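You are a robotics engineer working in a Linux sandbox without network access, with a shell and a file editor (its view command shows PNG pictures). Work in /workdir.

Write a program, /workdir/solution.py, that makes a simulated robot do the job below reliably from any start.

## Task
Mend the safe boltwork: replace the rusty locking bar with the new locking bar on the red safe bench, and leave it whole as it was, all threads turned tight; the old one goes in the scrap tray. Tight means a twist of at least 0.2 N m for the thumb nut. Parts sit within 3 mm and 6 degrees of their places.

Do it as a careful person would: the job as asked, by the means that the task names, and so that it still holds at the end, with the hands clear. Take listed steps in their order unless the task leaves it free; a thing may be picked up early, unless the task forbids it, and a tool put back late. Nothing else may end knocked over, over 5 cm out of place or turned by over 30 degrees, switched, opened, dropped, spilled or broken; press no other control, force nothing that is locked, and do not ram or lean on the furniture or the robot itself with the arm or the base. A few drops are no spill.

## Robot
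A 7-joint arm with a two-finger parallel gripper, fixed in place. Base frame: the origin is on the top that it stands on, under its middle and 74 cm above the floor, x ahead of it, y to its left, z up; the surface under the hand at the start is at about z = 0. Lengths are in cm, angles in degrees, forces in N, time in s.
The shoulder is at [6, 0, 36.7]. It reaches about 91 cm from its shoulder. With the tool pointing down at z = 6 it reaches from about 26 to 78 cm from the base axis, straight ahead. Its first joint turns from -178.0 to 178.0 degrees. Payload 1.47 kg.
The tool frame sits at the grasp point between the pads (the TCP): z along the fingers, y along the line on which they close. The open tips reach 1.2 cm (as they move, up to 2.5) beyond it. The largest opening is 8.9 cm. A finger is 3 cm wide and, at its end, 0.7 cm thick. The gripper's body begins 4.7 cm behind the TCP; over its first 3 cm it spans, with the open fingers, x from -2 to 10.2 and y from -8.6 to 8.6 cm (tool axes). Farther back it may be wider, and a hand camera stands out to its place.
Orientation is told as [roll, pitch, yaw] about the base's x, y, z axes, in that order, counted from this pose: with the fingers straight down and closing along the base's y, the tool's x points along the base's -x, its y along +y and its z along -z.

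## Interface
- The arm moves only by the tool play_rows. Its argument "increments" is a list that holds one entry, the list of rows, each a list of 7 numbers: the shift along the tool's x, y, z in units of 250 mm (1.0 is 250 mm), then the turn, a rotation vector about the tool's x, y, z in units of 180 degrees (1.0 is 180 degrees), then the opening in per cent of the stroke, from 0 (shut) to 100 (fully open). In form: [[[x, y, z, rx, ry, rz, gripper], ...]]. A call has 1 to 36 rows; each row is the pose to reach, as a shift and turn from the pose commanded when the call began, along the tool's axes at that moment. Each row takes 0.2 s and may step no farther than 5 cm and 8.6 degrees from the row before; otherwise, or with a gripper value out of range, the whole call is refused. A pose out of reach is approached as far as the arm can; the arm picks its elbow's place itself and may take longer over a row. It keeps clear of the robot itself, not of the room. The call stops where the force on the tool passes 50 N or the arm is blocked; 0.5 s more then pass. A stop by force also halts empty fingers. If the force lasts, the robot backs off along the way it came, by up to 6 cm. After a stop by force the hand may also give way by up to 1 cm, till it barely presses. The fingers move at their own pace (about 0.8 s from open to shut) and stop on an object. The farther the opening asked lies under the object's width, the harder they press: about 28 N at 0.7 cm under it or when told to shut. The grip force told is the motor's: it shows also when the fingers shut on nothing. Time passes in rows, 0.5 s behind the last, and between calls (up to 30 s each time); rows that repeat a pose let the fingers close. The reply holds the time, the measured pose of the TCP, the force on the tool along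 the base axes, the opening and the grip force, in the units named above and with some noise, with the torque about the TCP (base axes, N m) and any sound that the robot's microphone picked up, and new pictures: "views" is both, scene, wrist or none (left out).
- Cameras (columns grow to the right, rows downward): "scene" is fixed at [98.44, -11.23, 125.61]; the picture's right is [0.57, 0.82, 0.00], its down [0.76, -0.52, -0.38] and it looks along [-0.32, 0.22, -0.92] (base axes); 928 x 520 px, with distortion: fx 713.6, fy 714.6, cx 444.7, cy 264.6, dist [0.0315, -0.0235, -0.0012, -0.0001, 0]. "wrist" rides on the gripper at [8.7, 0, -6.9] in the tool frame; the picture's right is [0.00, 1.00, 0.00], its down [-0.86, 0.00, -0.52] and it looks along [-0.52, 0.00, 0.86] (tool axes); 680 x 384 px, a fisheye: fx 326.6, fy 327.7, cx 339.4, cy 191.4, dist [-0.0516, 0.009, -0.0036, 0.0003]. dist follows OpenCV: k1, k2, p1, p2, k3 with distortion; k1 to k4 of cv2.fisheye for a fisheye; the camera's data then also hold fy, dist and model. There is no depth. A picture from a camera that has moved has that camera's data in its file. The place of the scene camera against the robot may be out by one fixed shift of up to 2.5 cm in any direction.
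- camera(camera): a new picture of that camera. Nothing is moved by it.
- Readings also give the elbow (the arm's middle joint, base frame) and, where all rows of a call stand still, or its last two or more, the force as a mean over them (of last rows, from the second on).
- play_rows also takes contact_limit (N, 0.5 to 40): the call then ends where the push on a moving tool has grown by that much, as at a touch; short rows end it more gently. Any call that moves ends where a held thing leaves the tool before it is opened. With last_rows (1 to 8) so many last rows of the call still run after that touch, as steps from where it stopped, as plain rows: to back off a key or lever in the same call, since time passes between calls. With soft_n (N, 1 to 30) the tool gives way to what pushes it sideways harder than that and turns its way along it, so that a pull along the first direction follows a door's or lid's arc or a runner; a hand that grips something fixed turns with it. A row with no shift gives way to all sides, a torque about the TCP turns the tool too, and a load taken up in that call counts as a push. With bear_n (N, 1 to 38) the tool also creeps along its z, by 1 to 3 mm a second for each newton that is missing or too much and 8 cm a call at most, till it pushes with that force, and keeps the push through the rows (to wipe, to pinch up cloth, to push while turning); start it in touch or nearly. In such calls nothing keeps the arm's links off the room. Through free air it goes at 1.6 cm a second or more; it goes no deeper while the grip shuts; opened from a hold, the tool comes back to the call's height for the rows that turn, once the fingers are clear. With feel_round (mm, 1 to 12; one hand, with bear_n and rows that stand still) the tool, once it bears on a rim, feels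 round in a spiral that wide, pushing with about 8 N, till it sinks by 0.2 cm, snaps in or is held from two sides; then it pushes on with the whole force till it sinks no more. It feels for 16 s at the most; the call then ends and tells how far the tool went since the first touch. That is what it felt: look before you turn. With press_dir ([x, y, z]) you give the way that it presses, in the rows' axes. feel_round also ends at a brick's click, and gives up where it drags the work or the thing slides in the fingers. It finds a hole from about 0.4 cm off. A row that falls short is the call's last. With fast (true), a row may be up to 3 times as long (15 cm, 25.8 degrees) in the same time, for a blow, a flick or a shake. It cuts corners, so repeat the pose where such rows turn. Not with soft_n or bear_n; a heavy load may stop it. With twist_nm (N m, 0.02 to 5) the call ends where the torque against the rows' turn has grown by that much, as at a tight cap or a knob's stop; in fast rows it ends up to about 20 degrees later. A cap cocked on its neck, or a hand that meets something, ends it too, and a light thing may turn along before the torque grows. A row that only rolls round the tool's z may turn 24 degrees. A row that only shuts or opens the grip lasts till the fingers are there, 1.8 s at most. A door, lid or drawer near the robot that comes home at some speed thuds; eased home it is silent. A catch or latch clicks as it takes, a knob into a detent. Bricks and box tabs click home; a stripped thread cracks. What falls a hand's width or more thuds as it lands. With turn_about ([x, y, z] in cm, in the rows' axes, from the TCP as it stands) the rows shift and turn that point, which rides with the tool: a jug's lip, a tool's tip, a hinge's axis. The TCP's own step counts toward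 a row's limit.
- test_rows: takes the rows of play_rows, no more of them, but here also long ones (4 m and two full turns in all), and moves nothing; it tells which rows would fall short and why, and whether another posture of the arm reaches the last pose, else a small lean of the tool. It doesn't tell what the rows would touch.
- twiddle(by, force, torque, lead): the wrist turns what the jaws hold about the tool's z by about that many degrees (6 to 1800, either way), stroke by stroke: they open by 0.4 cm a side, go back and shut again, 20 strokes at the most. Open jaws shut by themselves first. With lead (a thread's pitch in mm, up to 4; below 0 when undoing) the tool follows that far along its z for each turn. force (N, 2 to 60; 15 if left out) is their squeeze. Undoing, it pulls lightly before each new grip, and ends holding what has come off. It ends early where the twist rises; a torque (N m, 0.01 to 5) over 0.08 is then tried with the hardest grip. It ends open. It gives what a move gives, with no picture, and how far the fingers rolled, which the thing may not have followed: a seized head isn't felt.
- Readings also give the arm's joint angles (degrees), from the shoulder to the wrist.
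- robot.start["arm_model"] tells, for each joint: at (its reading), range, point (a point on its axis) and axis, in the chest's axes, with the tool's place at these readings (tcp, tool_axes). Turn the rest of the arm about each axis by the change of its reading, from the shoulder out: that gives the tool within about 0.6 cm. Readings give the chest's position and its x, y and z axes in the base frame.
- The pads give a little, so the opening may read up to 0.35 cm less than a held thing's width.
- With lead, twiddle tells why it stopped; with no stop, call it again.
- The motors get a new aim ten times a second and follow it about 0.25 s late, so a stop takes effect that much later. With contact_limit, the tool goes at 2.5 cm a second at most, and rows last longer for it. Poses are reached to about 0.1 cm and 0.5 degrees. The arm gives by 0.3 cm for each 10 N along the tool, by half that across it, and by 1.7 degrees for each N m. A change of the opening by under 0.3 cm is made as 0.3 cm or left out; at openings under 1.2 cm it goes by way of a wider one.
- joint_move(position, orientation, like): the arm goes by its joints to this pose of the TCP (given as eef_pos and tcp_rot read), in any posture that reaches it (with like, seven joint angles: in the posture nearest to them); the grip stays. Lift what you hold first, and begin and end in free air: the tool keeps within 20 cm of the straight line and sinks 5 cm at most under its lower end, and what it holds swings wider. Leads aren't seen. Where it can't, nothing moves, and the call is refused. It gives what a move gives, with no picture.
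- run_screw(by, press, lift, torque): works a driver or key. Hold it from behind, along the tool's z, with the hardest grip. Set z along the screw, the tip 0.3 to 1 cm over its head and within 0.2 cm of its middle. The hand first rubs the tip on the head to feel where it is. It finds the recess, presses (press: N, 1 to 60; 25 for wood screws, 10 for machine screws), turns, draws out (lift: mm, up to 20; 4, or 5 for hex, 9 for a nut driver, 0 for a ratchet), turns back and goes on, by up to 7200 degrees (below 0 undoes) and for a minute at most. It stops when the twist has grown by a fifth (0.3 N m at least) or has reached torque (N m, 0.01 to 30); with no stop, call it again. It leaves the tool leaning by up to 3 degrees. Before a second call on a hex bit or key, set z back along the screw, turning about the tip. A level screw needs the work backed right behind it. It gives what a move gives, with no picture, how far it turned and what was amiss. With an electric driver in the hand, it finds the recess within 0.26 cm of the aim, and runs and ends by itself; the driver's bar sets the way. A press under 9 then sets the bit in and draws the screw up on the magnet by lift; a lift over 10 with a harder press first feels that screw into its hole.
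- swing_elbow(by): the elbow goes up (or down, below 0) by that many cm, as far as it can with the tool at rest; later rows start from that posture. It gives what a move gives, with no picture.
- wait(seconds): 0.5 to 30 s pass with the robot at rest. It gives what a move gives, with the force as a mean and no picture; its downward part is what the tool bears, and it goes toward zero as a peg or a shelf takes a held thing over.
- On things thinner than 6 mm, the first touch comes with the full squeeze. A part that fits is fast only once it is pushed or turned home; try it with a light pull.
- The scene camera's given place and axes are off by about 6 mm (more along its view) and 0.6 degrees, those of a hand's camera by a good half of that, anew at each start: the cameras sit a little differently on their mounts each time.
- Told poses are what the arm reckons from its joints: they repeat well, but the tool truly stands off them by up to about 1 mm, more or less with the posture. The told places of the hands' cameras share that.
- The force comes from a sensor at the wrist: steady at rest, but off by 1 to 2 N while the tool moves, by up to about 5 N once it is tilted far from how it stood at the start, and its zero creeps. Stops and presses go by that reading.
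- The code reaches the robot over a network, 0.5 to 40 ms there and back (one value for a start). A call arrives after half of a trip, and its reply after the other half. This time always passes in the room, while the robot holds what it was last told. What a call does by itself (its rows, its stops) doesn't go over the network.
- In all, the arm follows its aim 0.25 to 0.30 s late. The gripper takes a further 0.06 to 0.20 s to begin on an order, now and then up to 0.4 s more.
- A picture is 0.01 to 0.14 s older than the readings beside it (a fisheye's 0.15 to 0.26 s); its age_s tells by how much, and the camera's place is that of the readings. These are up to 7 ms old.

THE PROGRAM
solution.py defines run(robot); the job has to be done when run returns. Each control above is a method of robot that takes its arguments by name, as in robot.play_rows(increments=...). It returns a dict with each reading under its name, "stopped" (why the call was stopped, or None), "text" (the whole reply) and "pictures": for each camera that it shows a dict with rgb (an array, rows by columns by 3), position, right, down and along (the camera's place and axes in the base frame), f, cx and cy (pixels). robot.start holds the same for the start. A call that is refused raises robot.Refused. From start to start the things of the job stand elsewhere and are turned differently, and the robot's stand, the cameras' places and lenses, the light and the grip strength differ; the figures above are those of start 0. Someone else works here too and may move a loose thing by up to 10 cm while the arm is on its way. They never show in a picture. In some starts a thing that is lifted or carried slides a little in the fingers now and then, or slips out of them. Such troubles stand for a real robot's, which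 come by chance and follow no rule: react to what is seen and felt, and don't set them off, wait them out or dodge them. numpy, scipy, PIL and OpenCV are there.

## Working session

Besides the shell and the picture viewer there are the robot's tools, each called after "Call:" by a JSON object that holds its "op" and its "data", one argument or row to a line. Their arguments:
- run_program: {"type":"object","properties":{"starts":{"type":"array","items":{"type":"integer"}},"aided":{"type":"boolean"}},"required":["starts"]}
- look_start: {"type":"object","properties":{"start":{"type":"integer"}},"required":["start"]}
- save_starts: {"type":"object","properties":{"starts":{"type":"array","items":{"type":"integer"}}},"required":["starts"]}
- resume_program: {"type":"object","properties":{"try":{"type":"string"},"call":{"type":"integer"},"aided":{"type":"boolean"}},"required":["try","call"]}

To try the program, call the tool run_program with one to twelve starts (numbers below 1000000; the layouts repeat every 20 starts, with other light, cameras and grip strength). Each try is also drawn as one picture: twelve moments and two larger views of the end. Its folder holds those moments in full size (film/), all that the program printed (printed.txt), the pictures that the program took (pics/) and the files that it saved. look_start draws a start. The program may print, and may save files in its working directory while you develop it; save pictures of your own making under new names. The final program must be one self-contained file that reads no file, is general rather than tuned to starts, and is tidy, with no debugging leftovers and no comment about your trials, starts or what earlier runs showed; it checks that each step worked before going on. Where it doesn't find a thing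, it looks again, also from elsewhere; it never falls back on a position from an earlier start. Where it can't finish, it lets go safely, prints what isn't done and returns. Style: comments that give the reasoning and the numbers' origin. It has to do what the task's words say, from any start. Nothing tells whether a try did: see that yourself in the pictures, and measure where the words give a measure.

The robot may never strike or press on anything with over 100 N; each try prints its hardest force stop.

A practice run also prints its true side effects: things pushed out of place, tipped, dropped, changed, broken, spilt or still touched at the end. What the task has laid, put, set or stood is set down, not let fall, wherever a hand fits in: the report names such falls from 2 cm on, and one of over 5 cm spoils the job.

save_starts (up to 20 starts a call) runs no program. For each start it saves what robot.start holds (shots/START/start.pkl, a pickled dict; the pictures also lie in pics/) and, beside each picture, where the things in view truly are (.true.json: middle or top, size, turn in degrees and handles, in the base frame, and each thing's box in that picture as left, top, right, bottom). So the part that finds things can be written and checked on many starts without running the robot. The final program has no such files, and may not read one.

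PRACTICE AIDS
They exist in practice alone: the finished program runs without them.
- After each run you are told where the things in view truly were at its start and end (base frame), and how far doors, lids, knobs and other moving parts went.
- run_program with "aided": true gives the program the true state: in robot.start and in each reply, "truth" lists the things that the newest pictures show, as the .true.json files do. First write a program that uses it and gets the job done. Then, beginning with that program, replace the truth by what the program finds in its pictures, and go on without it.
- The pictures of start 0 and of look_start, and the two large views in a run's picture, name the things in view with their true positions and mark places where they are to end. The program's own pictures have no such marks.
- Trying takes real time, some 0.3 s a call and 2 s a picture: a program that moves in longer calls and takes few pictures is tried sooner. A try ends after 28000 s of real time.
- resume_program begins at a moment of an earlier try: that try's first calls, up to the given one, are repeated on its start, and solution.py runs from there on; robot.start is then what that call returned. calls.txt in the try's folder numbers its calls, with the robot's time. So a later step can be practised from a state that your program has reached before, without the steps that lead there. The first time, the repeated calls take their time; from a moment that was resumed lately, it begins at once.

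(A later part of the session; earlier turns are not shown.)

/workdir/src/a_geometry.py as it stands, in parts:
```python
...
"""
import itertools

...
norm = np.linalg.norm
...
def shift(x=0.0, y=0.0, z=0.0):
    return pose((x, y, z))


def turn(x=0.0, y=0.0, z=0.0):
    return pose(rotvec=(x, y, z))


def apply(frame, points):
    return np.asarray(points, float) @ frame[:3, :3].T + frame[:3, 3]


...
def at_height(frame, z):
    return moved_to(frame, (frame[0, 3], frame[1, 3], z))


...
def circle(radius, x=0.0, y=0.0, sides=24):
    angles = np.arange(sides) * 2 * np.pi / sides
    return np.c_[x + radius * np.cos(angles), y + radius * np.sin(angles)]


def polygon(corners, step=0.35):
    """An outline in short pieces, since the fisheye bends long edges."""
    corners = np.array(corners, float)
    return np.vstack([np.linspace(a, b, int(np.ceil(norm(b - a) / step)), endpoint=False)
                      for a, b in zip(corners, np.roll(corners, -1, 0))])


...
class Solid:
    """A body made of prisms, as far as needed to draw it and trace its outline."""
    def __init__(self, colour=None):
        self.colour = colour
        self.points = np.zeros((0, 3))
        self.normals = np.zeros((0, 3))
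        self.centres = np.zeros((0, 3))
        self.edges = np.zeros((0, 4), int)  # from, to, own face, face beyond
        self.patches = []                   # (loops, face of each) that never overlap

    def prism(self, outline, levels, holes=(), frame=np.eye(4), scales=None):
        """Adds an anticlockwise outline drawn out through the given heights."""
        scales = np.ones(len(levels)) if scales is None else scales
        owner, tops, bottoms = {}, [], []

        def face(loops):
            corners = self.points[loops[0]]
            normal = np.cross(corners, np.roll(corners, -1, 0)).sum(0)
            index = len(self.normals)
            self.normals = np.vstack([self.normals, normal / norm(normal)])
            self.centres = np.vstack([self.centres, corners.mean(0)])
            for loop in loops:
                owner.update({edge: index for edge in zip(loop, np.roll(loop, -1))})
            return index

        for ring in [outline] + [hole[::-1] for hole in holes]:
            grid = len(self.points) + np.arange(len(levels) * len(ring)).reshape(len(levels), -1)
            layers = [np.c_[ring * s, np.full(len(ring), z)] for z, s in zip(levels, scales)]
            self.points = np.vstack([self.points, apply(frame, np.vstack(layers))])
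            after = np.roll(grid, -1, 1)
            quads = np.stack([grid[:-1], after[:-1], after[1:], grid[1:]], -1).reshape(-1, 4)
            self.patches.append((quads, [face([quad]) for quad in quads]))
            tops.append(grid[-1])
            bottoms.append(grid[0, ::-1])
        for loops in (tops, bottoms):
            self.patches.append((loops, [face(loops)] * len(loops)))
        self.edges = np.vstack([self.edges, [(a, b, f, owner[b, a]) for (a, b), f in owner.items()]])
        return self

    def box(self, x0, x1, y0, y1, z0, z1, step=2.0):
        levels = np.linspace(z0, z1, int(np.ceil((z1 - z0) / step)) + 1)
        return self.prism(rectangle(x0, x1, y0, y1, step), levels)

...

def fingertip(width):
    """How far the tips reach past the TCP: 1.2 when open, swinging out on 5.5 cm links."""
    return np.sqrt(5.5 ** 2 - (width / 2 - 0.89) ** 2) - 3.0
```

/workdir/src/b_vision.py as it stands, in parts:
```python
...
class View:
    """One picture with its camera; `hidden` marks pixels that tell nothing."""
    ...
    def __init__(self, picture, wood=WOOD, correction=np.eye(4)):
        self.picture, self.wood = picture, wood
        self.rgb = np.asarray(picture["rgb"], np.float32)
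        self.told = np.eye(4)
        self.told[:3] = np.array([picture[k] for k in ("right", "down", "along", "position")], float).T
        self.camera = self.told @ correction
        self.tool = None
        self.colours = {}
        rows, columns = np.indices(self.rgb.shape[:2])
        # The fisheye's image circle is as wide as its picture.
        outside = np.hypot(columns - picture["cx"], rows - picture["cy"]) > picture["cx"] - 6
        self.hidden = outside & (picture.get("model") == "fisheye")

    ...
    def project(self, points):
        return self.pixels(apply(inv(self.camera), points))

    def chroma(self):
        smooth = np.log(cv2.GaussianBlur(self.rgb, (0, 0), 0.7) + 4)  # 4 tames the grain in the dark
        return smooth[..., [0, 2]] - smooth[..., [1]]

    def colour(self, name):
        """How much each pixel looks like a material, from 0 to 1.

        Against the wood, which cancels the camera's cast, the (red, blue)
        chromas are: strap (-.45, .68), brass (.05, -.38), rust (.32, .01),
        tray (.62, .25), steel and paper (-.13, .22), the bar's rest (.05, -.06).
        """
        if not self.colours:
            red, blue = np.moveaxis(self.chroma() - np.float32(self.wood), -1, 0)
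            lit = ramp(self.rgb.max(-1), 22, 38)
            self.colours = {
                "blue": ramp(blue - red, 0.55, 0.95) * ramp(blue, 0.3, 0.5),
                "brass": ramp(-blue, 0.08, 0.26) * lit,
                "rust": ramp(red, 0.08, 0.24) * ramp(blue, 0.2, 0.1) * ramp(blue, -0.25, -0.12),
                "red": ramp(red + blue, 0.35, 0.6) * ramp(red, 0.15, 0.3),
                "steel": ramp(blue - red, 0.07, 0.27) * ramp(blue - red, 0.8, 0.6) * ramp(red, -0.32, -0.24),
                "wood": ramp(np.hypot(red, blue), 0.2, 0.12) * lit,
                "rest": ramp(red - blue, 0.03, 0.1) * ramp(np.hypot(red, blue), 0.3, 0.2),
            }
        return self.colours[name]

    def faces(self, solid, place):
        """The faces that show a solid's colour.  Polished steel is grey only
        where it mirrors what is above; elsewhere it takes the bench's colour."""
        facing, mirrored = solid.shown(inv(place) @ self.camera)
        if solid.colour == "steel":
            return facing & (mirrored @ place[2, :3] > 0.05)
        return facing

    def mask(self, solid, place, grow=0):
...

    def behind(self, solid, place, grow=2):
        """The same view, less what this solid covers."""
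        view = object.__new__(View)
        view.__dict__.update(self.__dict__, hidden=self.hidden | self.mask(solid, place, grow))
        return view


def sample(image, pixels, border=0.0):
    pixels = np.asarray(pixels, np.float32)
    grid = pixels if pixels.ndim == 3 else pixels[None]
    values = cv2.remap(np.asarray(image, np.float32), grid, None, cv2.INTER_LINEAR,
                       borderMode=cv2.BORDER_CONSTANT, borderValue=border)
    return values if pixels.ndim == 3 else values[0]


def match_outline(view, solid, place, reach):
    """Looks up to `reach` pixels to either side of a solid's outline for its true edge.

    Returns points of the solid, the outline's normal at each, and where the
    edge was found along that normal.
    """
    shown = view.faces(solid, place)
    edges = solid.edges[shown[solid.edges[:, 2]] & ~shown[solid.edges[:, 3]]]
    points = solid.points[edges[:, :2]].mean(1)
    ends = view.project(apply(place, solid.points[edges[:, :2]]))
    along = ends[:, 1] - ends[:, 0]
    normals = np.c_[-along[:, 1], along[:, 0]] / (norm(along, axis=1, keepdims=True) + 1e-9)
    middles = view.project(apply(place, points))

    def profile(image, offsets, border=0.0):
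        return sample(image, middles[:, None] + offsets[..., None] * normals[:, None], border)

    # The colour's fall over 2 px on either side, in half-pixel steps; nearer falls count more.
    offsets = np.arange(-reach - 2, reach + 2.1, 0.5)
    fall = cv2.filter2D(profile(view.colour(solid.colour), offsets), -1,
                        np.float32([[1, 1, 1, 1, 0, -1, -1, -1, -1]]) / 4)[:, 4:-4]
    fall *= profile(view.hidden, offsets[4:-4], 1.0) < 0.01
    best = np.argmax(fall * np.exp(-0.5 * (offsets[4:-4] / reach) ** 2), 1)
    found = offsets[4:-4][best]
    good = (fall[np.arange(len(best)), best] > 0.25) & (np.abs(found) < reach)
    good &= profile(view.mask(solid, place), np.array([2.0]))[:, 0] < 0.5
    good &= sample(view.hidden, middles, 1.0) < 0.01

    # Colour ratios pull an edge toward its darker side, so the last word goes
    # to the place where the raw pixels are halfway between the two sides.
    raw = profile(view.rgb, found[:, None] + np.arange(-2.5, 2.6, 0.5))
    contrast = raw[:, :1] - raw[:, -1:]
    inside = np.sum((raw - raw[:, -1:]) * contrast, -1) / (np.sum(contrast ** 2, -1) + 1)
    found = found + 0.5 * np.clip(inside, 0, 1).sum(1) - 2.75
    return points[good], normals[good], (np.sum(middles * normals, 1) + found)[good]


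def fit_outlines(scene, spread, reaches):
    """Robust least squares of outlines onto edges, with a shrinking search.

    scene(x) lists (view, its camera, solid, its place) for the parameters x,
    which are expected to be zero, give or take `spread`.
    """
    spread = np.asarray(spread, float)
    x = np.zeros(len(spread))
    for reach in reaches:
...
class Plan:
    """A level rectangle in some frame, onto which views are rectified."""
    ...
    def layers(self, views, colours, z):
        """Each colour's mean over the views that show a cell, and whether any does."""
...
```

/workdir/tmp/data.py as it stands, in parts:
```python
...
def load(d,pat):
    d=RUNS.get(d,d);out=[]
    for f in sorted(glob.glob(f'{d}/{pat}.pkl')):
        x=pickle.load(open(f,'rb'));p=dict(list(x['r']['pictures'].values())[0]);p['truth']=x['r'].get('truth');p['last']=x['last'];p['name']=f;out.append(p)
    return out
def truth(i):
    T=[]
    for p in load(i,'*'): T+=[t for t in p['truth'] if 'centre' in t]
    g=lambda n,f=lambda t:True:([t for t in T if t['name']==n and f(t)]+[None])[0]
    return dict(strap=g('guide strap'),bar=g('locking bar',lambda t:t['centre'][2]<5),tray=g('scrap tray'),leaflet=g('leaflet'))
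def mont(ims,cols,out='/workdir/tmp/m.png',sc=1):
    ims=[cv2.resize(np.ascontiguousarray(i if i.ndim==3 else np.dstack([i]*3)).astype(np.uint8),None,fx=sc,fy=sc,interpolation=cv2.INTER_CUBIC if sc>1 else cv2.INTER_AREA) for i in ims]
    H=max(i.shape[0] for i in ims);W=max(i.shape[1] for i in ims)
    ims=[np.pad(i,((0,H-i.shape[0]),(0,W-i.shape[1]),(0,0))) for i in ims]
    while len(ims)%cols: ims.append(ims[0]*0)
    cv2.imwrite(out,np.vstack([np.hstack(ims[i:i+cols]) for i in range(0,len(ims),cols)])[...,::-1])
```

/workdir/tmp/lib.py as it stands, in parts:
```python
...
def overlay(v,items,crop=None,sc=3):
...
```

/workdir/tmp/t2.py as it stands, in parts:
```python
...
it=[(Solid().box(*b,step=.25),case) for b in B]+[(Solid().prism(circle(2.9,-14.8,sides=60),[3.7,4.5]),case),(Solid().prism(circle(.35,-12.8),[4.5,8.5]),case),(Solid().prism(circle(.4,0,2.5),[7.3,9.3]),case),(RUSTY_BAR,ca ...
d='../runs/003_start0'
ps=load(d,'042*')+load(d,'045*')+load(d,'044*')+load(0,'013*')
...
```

View /workdir/tmp/m.png

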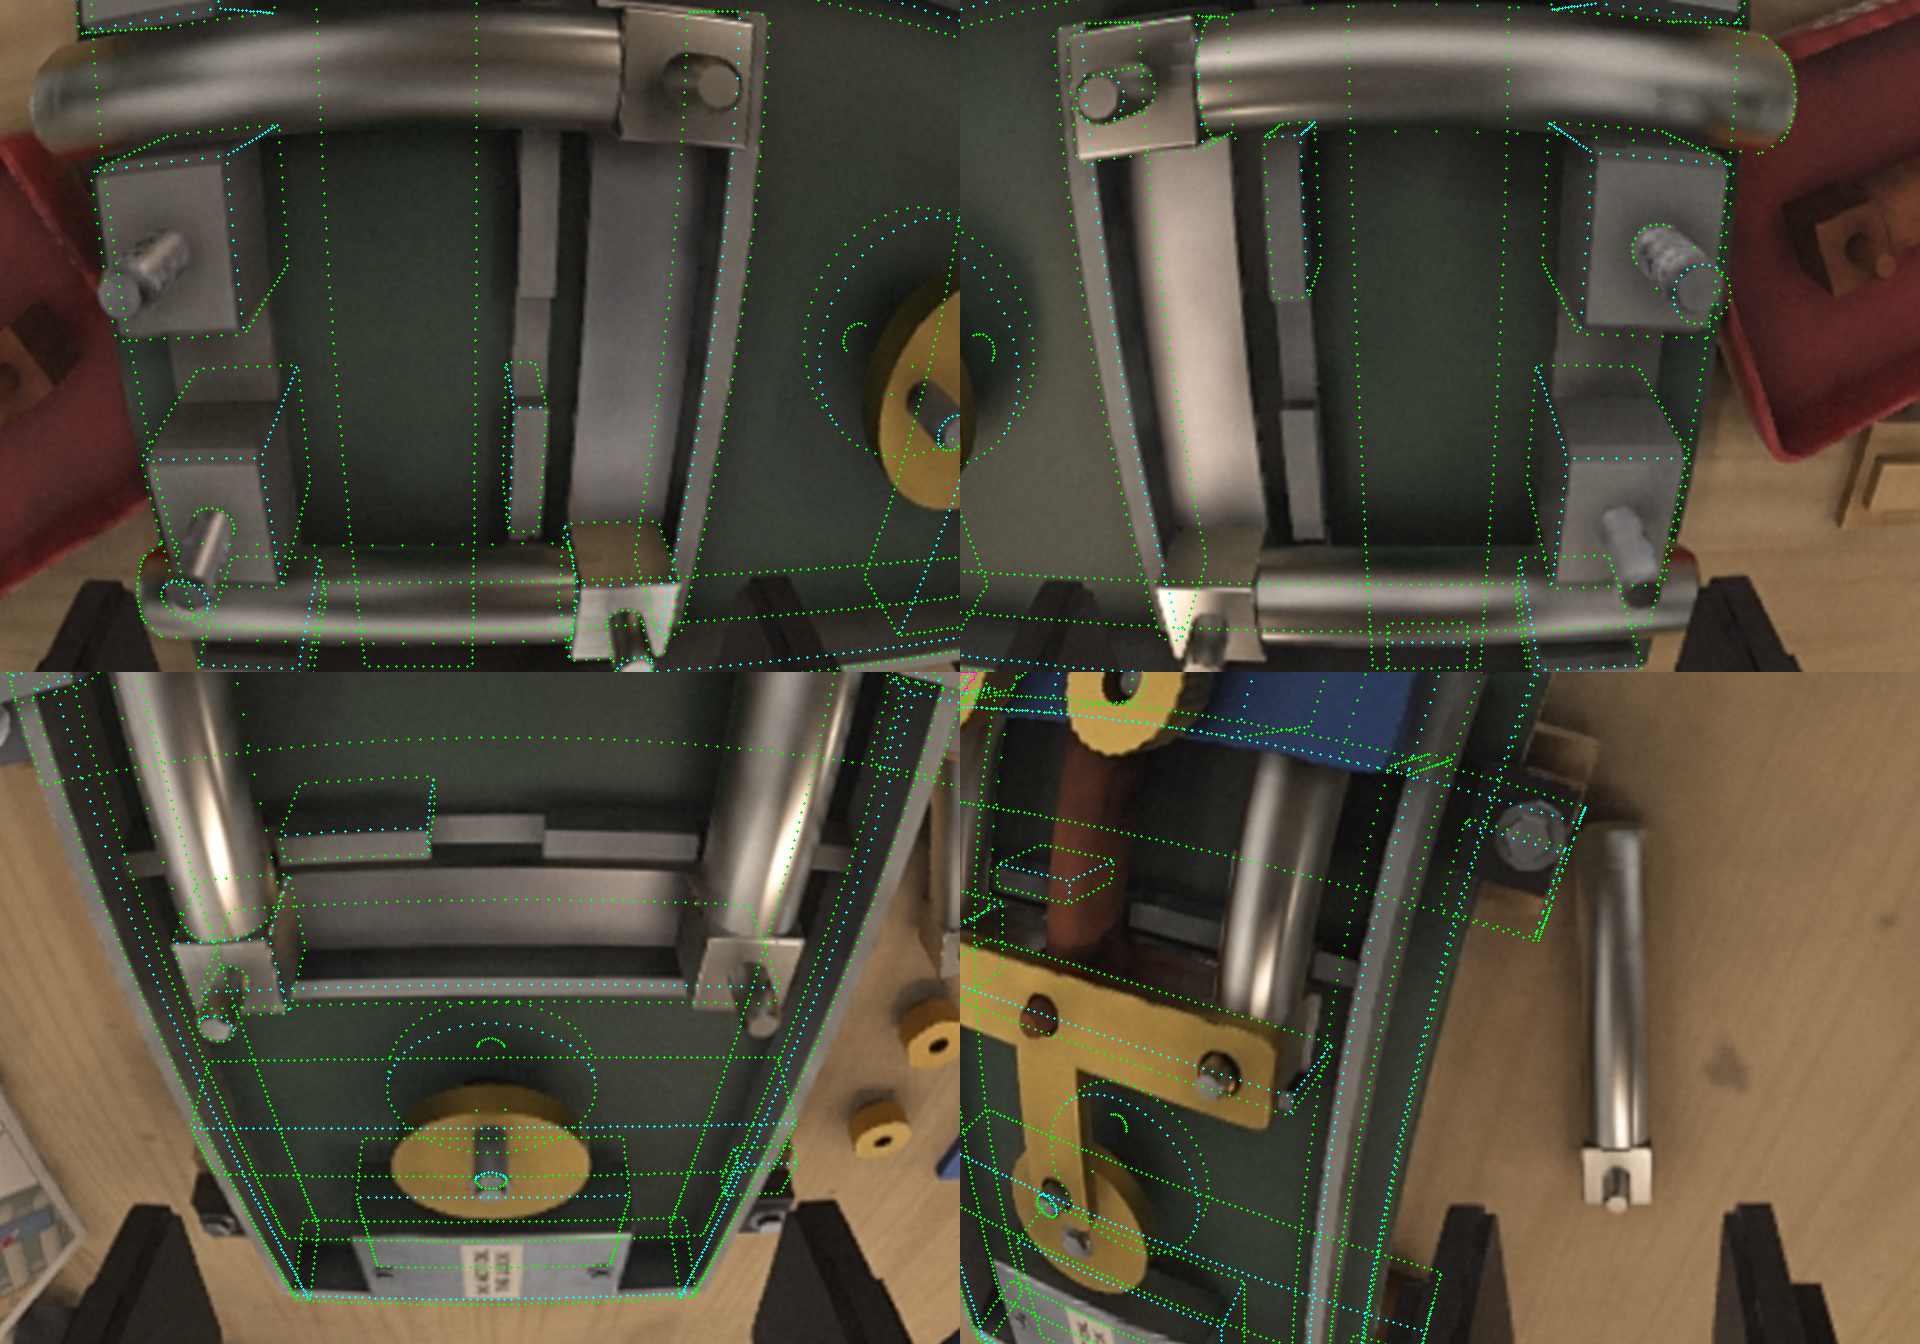

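```bash
cd /workdir/tmp; cat > t3.py <<'E'
from lib import *
cal=pickle.load(open('cal.pk','rb'))
def views(i,ps): return [View(p,correction=cal[i][1]) for p in ps]
V0=views(0,load(0,'*_cal')+load(0,'*_over')+load(0,'*_bar*')+load('../runs/003_start0','*_cal')+load('../runs/002_start0','v*'))
V10=views(10,load(10,'*_bar*')+load(10,'*_over'))
def orth(V,case,xr,yr,z,s=12):
    X,Y=np.meshgrid(np.arange(*xr,1/s),np.arange(*yr,1/s));P=apply(case,np.dstack([X,Y,X*0+z]));out=[]
    for v in V:
        uv=v.project(P)
        ok=(uv[...,1]>0)&(uv[...,1]<np.where(abs(uv[...,0]-340)<110,380 if v.picture['last']['width']>8 else 220,235))&(abs(uv[...,0]-340)<280)
        out.append(sample(v.rgb,uv) if ok.all() else None)
    return out
ims=[]
for n,V,i,xr,yr,zr in [('clamp',V0,0,(-5.5,-1),(-11,-8),(3,7.5)),('rclamp',V0,0,(-23,-18),(-11,-8),(3,7.5)),('crank',V0,0,(-17.6,-14),(-3,3),(4,7.5)),('lock',V0,0,(-23.5,-18),(-4.6,4.6),(4,8)),('wall',V0,0,(-16,-12),(-7.8,-6),(5,8)),('base',V0,0,(-16,-12),(-10,-8),(2,6)),('rest',V10,10,(7,22),(-9,-3),(0,2)),('blk',V10,10,(18.2,20),(-6.8,-4.8),(0,3))]:
    case=cal[i][0];zs=np.arange(*zr,.1);O=[orth(V,case,xr,yr,z) for z in zs];ok=[k for k in range(len(V)) if all(o[k] is not None for o in O)]
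    sc=[]
    for o in O:
        A=np.array([(cv2.GaussianBlur(o[k],(0,0),1)-cv2.GaussianBlur(o[k],(0,0),3)).ravel() for k in ok]);A/=norm(A,axis=1,keepdims=True);sc.append(np.mean(np.maximum(A@A.T,0)**2))
    z=zs[np.argmax(sc)];print(n,len(ok),round(z,1))
    xr2=(int(np.floor(xr[0]))-1,int(xr[1])+2);yr2=(int(np.floor(yr[0]))-1,int(yr[1])+2)
    im=np.median([o for o in orth(V,case,xr2,yr2,z,30) if o is not None],0).astype(np.uint8)
    for x in range(*xr2):
        cv2.putText(im,str(x),((x-xr2[0])*30,9),0,.3,(255,255,255))
        for y in range(*yr2): cv2.circle(im,((x-xr2[0])*30,(y-yr2[0])*30),1,(0,255,0));cv2.putText(im,str(y),(0,(y-yr2[0])*30),0,.3,(255,255,255))
    if n in('clamp','rclamp','crank','lock','rest','wall'): ims.append(im)
H=max(i.shape[0] for i in ims);mont([np.hstack([np.pad(i,((0,H-i.shape[0]),(0,4),(0,0))) for i in ims])],1)
E
python3 t3.py
```

```text
clamp 19 5.4
rclamp 11 5.4
crank 15 7.3
lock 10 7.1
wall 10 6.9
base 11 4.2
rest 4 1.9
blk 6 1.1
```

View /workdir/tmp/m.png

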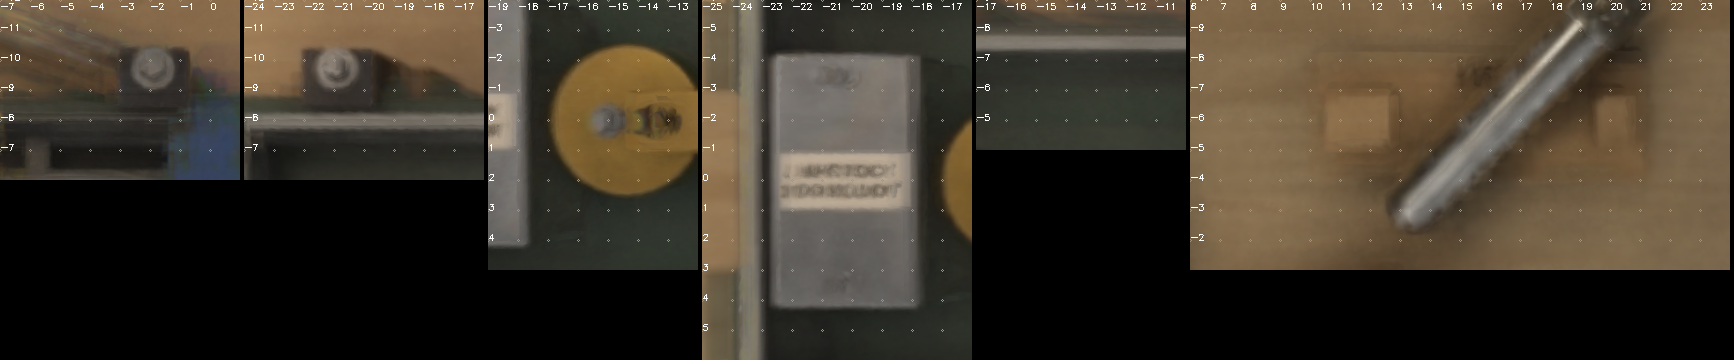

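```bash
cd /workdir
python3 - <<'E'
import re
p='/workdir/src/a_geometry.py';s=open(p).read()
s=s.replace('''        self.patches = []  ''','''        self.caps = []                      # the faces that close a prism's ends
        self.patches = []  ''')
s=s.replace('''            self.patches.append((loops, [face(loops)] * len(loops)))
''','''            self.caps.append(face(loops))
            self.patches.append((loops, self.caps[-1:] * len(loops)))
''')
s=s.replace('''

def fingertip(width):''','''

def both_sides(x0, x1, y0, y1, z0, z1):
    return [(x0, x1, y0, y1, z0, z1), (x0, x1, -y1, -y0, z0, z1)]


# What stays of the boltwork, as boxes (x0, x1, y0, y1, z0, z1) in the case frame.
CASE_FLOOR, CASE_TOP, PIN_TOP, STUD_TOP = 4.2, 9.6, 8.5, 9.3
CASE_SHELL = [
    (-26.0, 2.4, -9.0, 9.0, 3.3, CASE_FLOOR),         # door plate with its hinges
    *both_sides(-23.7, 1.1, 7.2, 7.8, 4.2, 6.9),      # side walls
    (-23.7, -23.2, -7.8, 7.8, 4.2, 6.9),              # rear wall
    *both_sides(-1.1, 1.1, 1.1, 3.9, 4.2, 7.3),       # front wall, slotted for the bars
    *both_sides(-1.1, 1.1, 6.1, 7.8, 4.2, 7.3),
    (-22.7, -17.8, -4.2, 4.2, 4.2, 7.2),              # lock
    *both_sides(-3.2, -0.6, 8.4, 10.5, 4.0, 5.7),     # clamps
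    *both_sides(-22.2, -19.6, 8.4, 10.5, 4.0, 5.7),
]
CASE_FEET = both_sides(-3.3, -0.5, 6.0, 10.5, 0, 4.0) + both_sides(-22.3, -19.5, 6.0, 10.5, 0, 4.0)
CASE_WORKS = [
    *both_sides(-8.6, 2.2, 4.0, 6.0, 5.7, 6.6),       # outer bars, roughly round
    *both_sides(-8.6, 2.2, 4.5, 5.5, 5.2, 7.2),
    *both_sides(-8.6, -6.6, 4.0, 6.0, 5.2, 7.2),      # their heads and pins
    *both_sides(-8.0, -7.2, 4.6, 5.4, 7.2, PIN_TOP),
    *both_sides(-0.4, 0.4, 2.1, 2.9, 7.3, STUD_TOP),  # studs
    *both_sides(-6.0, -5.4, 1.1, 7.2, 4.2, 5.6),      # notched rib
    (-8.7, -5.4, -6.2, 6.2, 4.2, 5.2),                # bed of the heads
    (-9.2, -8.7, -6.2, 6.2, 4.2, 6.4),                # stop behind the heads
    (-16.9, -11.9, -0.8, 0.8, 4.2, 7.2),              # crank disc and its pin
    (-16.5, -12.3, -2.3, 2.3, 4.2, 7.2),
    (-13.2, -12.4, -0.4, 0.4, 7.2, PIN_TOP),
]
CASE = Solid()
for extent in CASE_SHELL:
    CASE.box(*extent)
CRANK = Solid().prism(circle(2.5, -14.4), [6.0, 7.2])

# One finger with its linkage, from the middle of the pad's front edge.
FINGER = Solid().prism(
    polygon([(0, 0), (7.4, 0), (7.4, 5.3), (6.5, 5.3), (4.3, 1.8), (3.9, 1.3), (1, 1.3), (1, 0.7), (0, 0.7)], 1.0),
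    [-1.55, 0, 1.55], frame=turn(y=90))


def fingertip(width):''')
open(p,'w').write(s)

p='/workdir/src/b_vision.py';s=open(p).read()
a=s.index('def match_outline');b=s.index('def fit_outlines')
s=s[:a]+'''def match_outline(view, solid, place, reach):
    """Looks up to `reach` pixels to either side of a solid's edges for the true ones.

    Returns points of the solid, the edge's normal at each, and where the
    edge was found along that normal.
    """
    shown = view.faces(solid, place)
    own, beyond = shown[solid.edges[:, 2]], shown[solid.edges[:, 3]]
    # Rims between two shown faces differ in shade only; they join in once the fit is close.
    rims = beyond & np.isin(solid.edges[:, 2], solid.caps) & (reach <= 3) & (solid.colour in ("brass", "blue"))
    used = own & (rims | ~beyond)
    edges, rims = solid.edges[used], rims[used]
    if not len(edges):
        return np.zeros((0, 3)), np.zeros((0, 2)), np.zeros(0)
    points = solid.points[edges[:, :2]].mean(1)
    ends = view.project(apply(place, solid.points[edges[:, :2]]))
    along = ends[:, 1] - ends[:, 0]
    normals = np.c_[-along[:, 1], along[:, 0]] / (norm(along, axis=1, keepdims=True) + 1e-9)
    middles = view.project(apply(place, points))

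    def profile(image, offsets, border=0.0):
        return sample(image, middles[:, None] + offsets[..., None] * normals[:, None], border)

    # The colour's fall over 2 px on either side, in half-pixel steps; nearer falls count more.
    offsets = np.arange(-reach - 2, reach + 2.1, 0.5)
    fall = cv2.filter2D(profile(view.colour(solid.colour), offsets), -1,
                        np.float32([[1, 1, 1, 1, 0, -1, -1, -1, -1]]) / 4)[:, 4:-4]
    raw = profile(view.rgb, offsets)
    fall[rims] = norm(raw[rims, 2:-6] - raw[rims, 6:-2], axis=-1) / 50
    fall *= profile(view.hidden, offsets[4:-4], 1.0) < 0.01
    best = np.argmax(fall * np.exp(-0.5 * (offsets[4:-4] / reach) ** 2), 1)
    found = offsets[4:-4][best]
    good = (fall[np.arange(len(best)), best] > 0.25) & (np.abs(found) < reach)
    good &= rims | (profile(view.mask(solid, place), np.array([2.0]))[:, 0] < 0.5)
    good &= sample(view.hidden, middles, 1.0) < 0.01

    # Colour ratios pull an edge toward its darker side, so the last word goes
    # to the place where the raw pixels are halfway between the two sides.
    raw = profile(view.rgb, found[:, None] + np.arange(-2.5, 2.6, 0.5))
    contrast = raw[:, :1] - raw[:, -1:]
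    inside = np.sum((raw - raw[:, -1:]) * contrast, -1) / (np.sum(contrast ** 2, -1) + 1)
    found = found + 0.5 * np.clip(inside, 0, 1).sum(1) - 2.75
    return points[good], normals[good], (np.sum(middles * normals, 1) + found)[good]


'''+s[b:]
s=s.replace('''    def behind(self, solid, place, grow=2):
        """The same view, less what this solid covers."""
        view = object.__new__(View)
        view.__dict__.update(self.__dict__, hidden=self.hidden | self.mask(solid, place, grow))
        return view
''','''    def behind(self, solid, place, grow=2):
        """The same view, less what this solid covers."""
        view = copy.copy(self)
        view.hidden = self.hidden | self.mask(solid, place, grow)
        return view
''')
s=s.replace('''            self.colours = {
''','''            self.colours.update({
''').replace('''0.3, 0.2),
            }
''','''0.3, 0.2),
            })
''')
open(p,'w').write(s)
p='/workdir/src/a_geometry.py';s=open(p).read()
s=s.replace('import itertools','import copy\nimport itertools');open(p,'w').write(s)
E
cd tmp; cat >> lib.py <<'E'
CAL=pickle.load(open('/workdir/tmp/cal.pk','rb'))
def mk(p,i,wood=View.WOOD):
    v=View(p,wood,CAL[i][1]);l=p['last'];w=l['width']
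    T=np.eye(4);T[:3,:3]=Rotation.from_euler('xyz',l['tcp_rot'],degrees=True).as_matrix()@np.diag([-1,1,-1]);T[:3,3]=l['eef_pos'];v.tool=T
    for a in (0,180): v=v.behind(FINGER,T@turn(z=a)@shift(0,w/2,fingertip(w)))
    return v
def woodof(i):
    v=mk(load(i,'*_over')[1],i);c=v.chroma()[~v.hidden];w=View.WOOD
    for r in (.15,.08): w=np.median(c[norm(c-w,axis=1)<r],0)
    return w
E
cat > t4.py <<'E'
from lib import *
ims=[]
for i in (5,9,16,18):
    w=woodof(i);case=CAL[i][0]
    vs=[mk(p,i,w).behind(CASE,case) for p in load(i,'*_over')]
    pl=Plan(at_height(case,0),(-36,32),(-42,34),.25)
    L,seen=pl.layers(vs,['wood','steel','rest','red'],0.5)
    ims.append(np.dstack([L[2]*255,L[0]*120+L[3]*255,L[1]*255+~seen*90]).clip(0,255))
w=woodof(0);d='../runs/003_start0'
r=[]
for p in load(d,'012*')+load(d,'030*')+load(d,'032*')+load('../runs/004_start0','005*'):
    v=mk(p,0,w);r.append((np.dstack([v.colour('brass'),v.colour('steel')*.7,v.colour('blue')+v.hidden*.4]).clip(0,1)*255)[80:,204:476])
mont(ims+r,4,sc=1.4)
E
python3 t4.py
```

```text
(no output)
```

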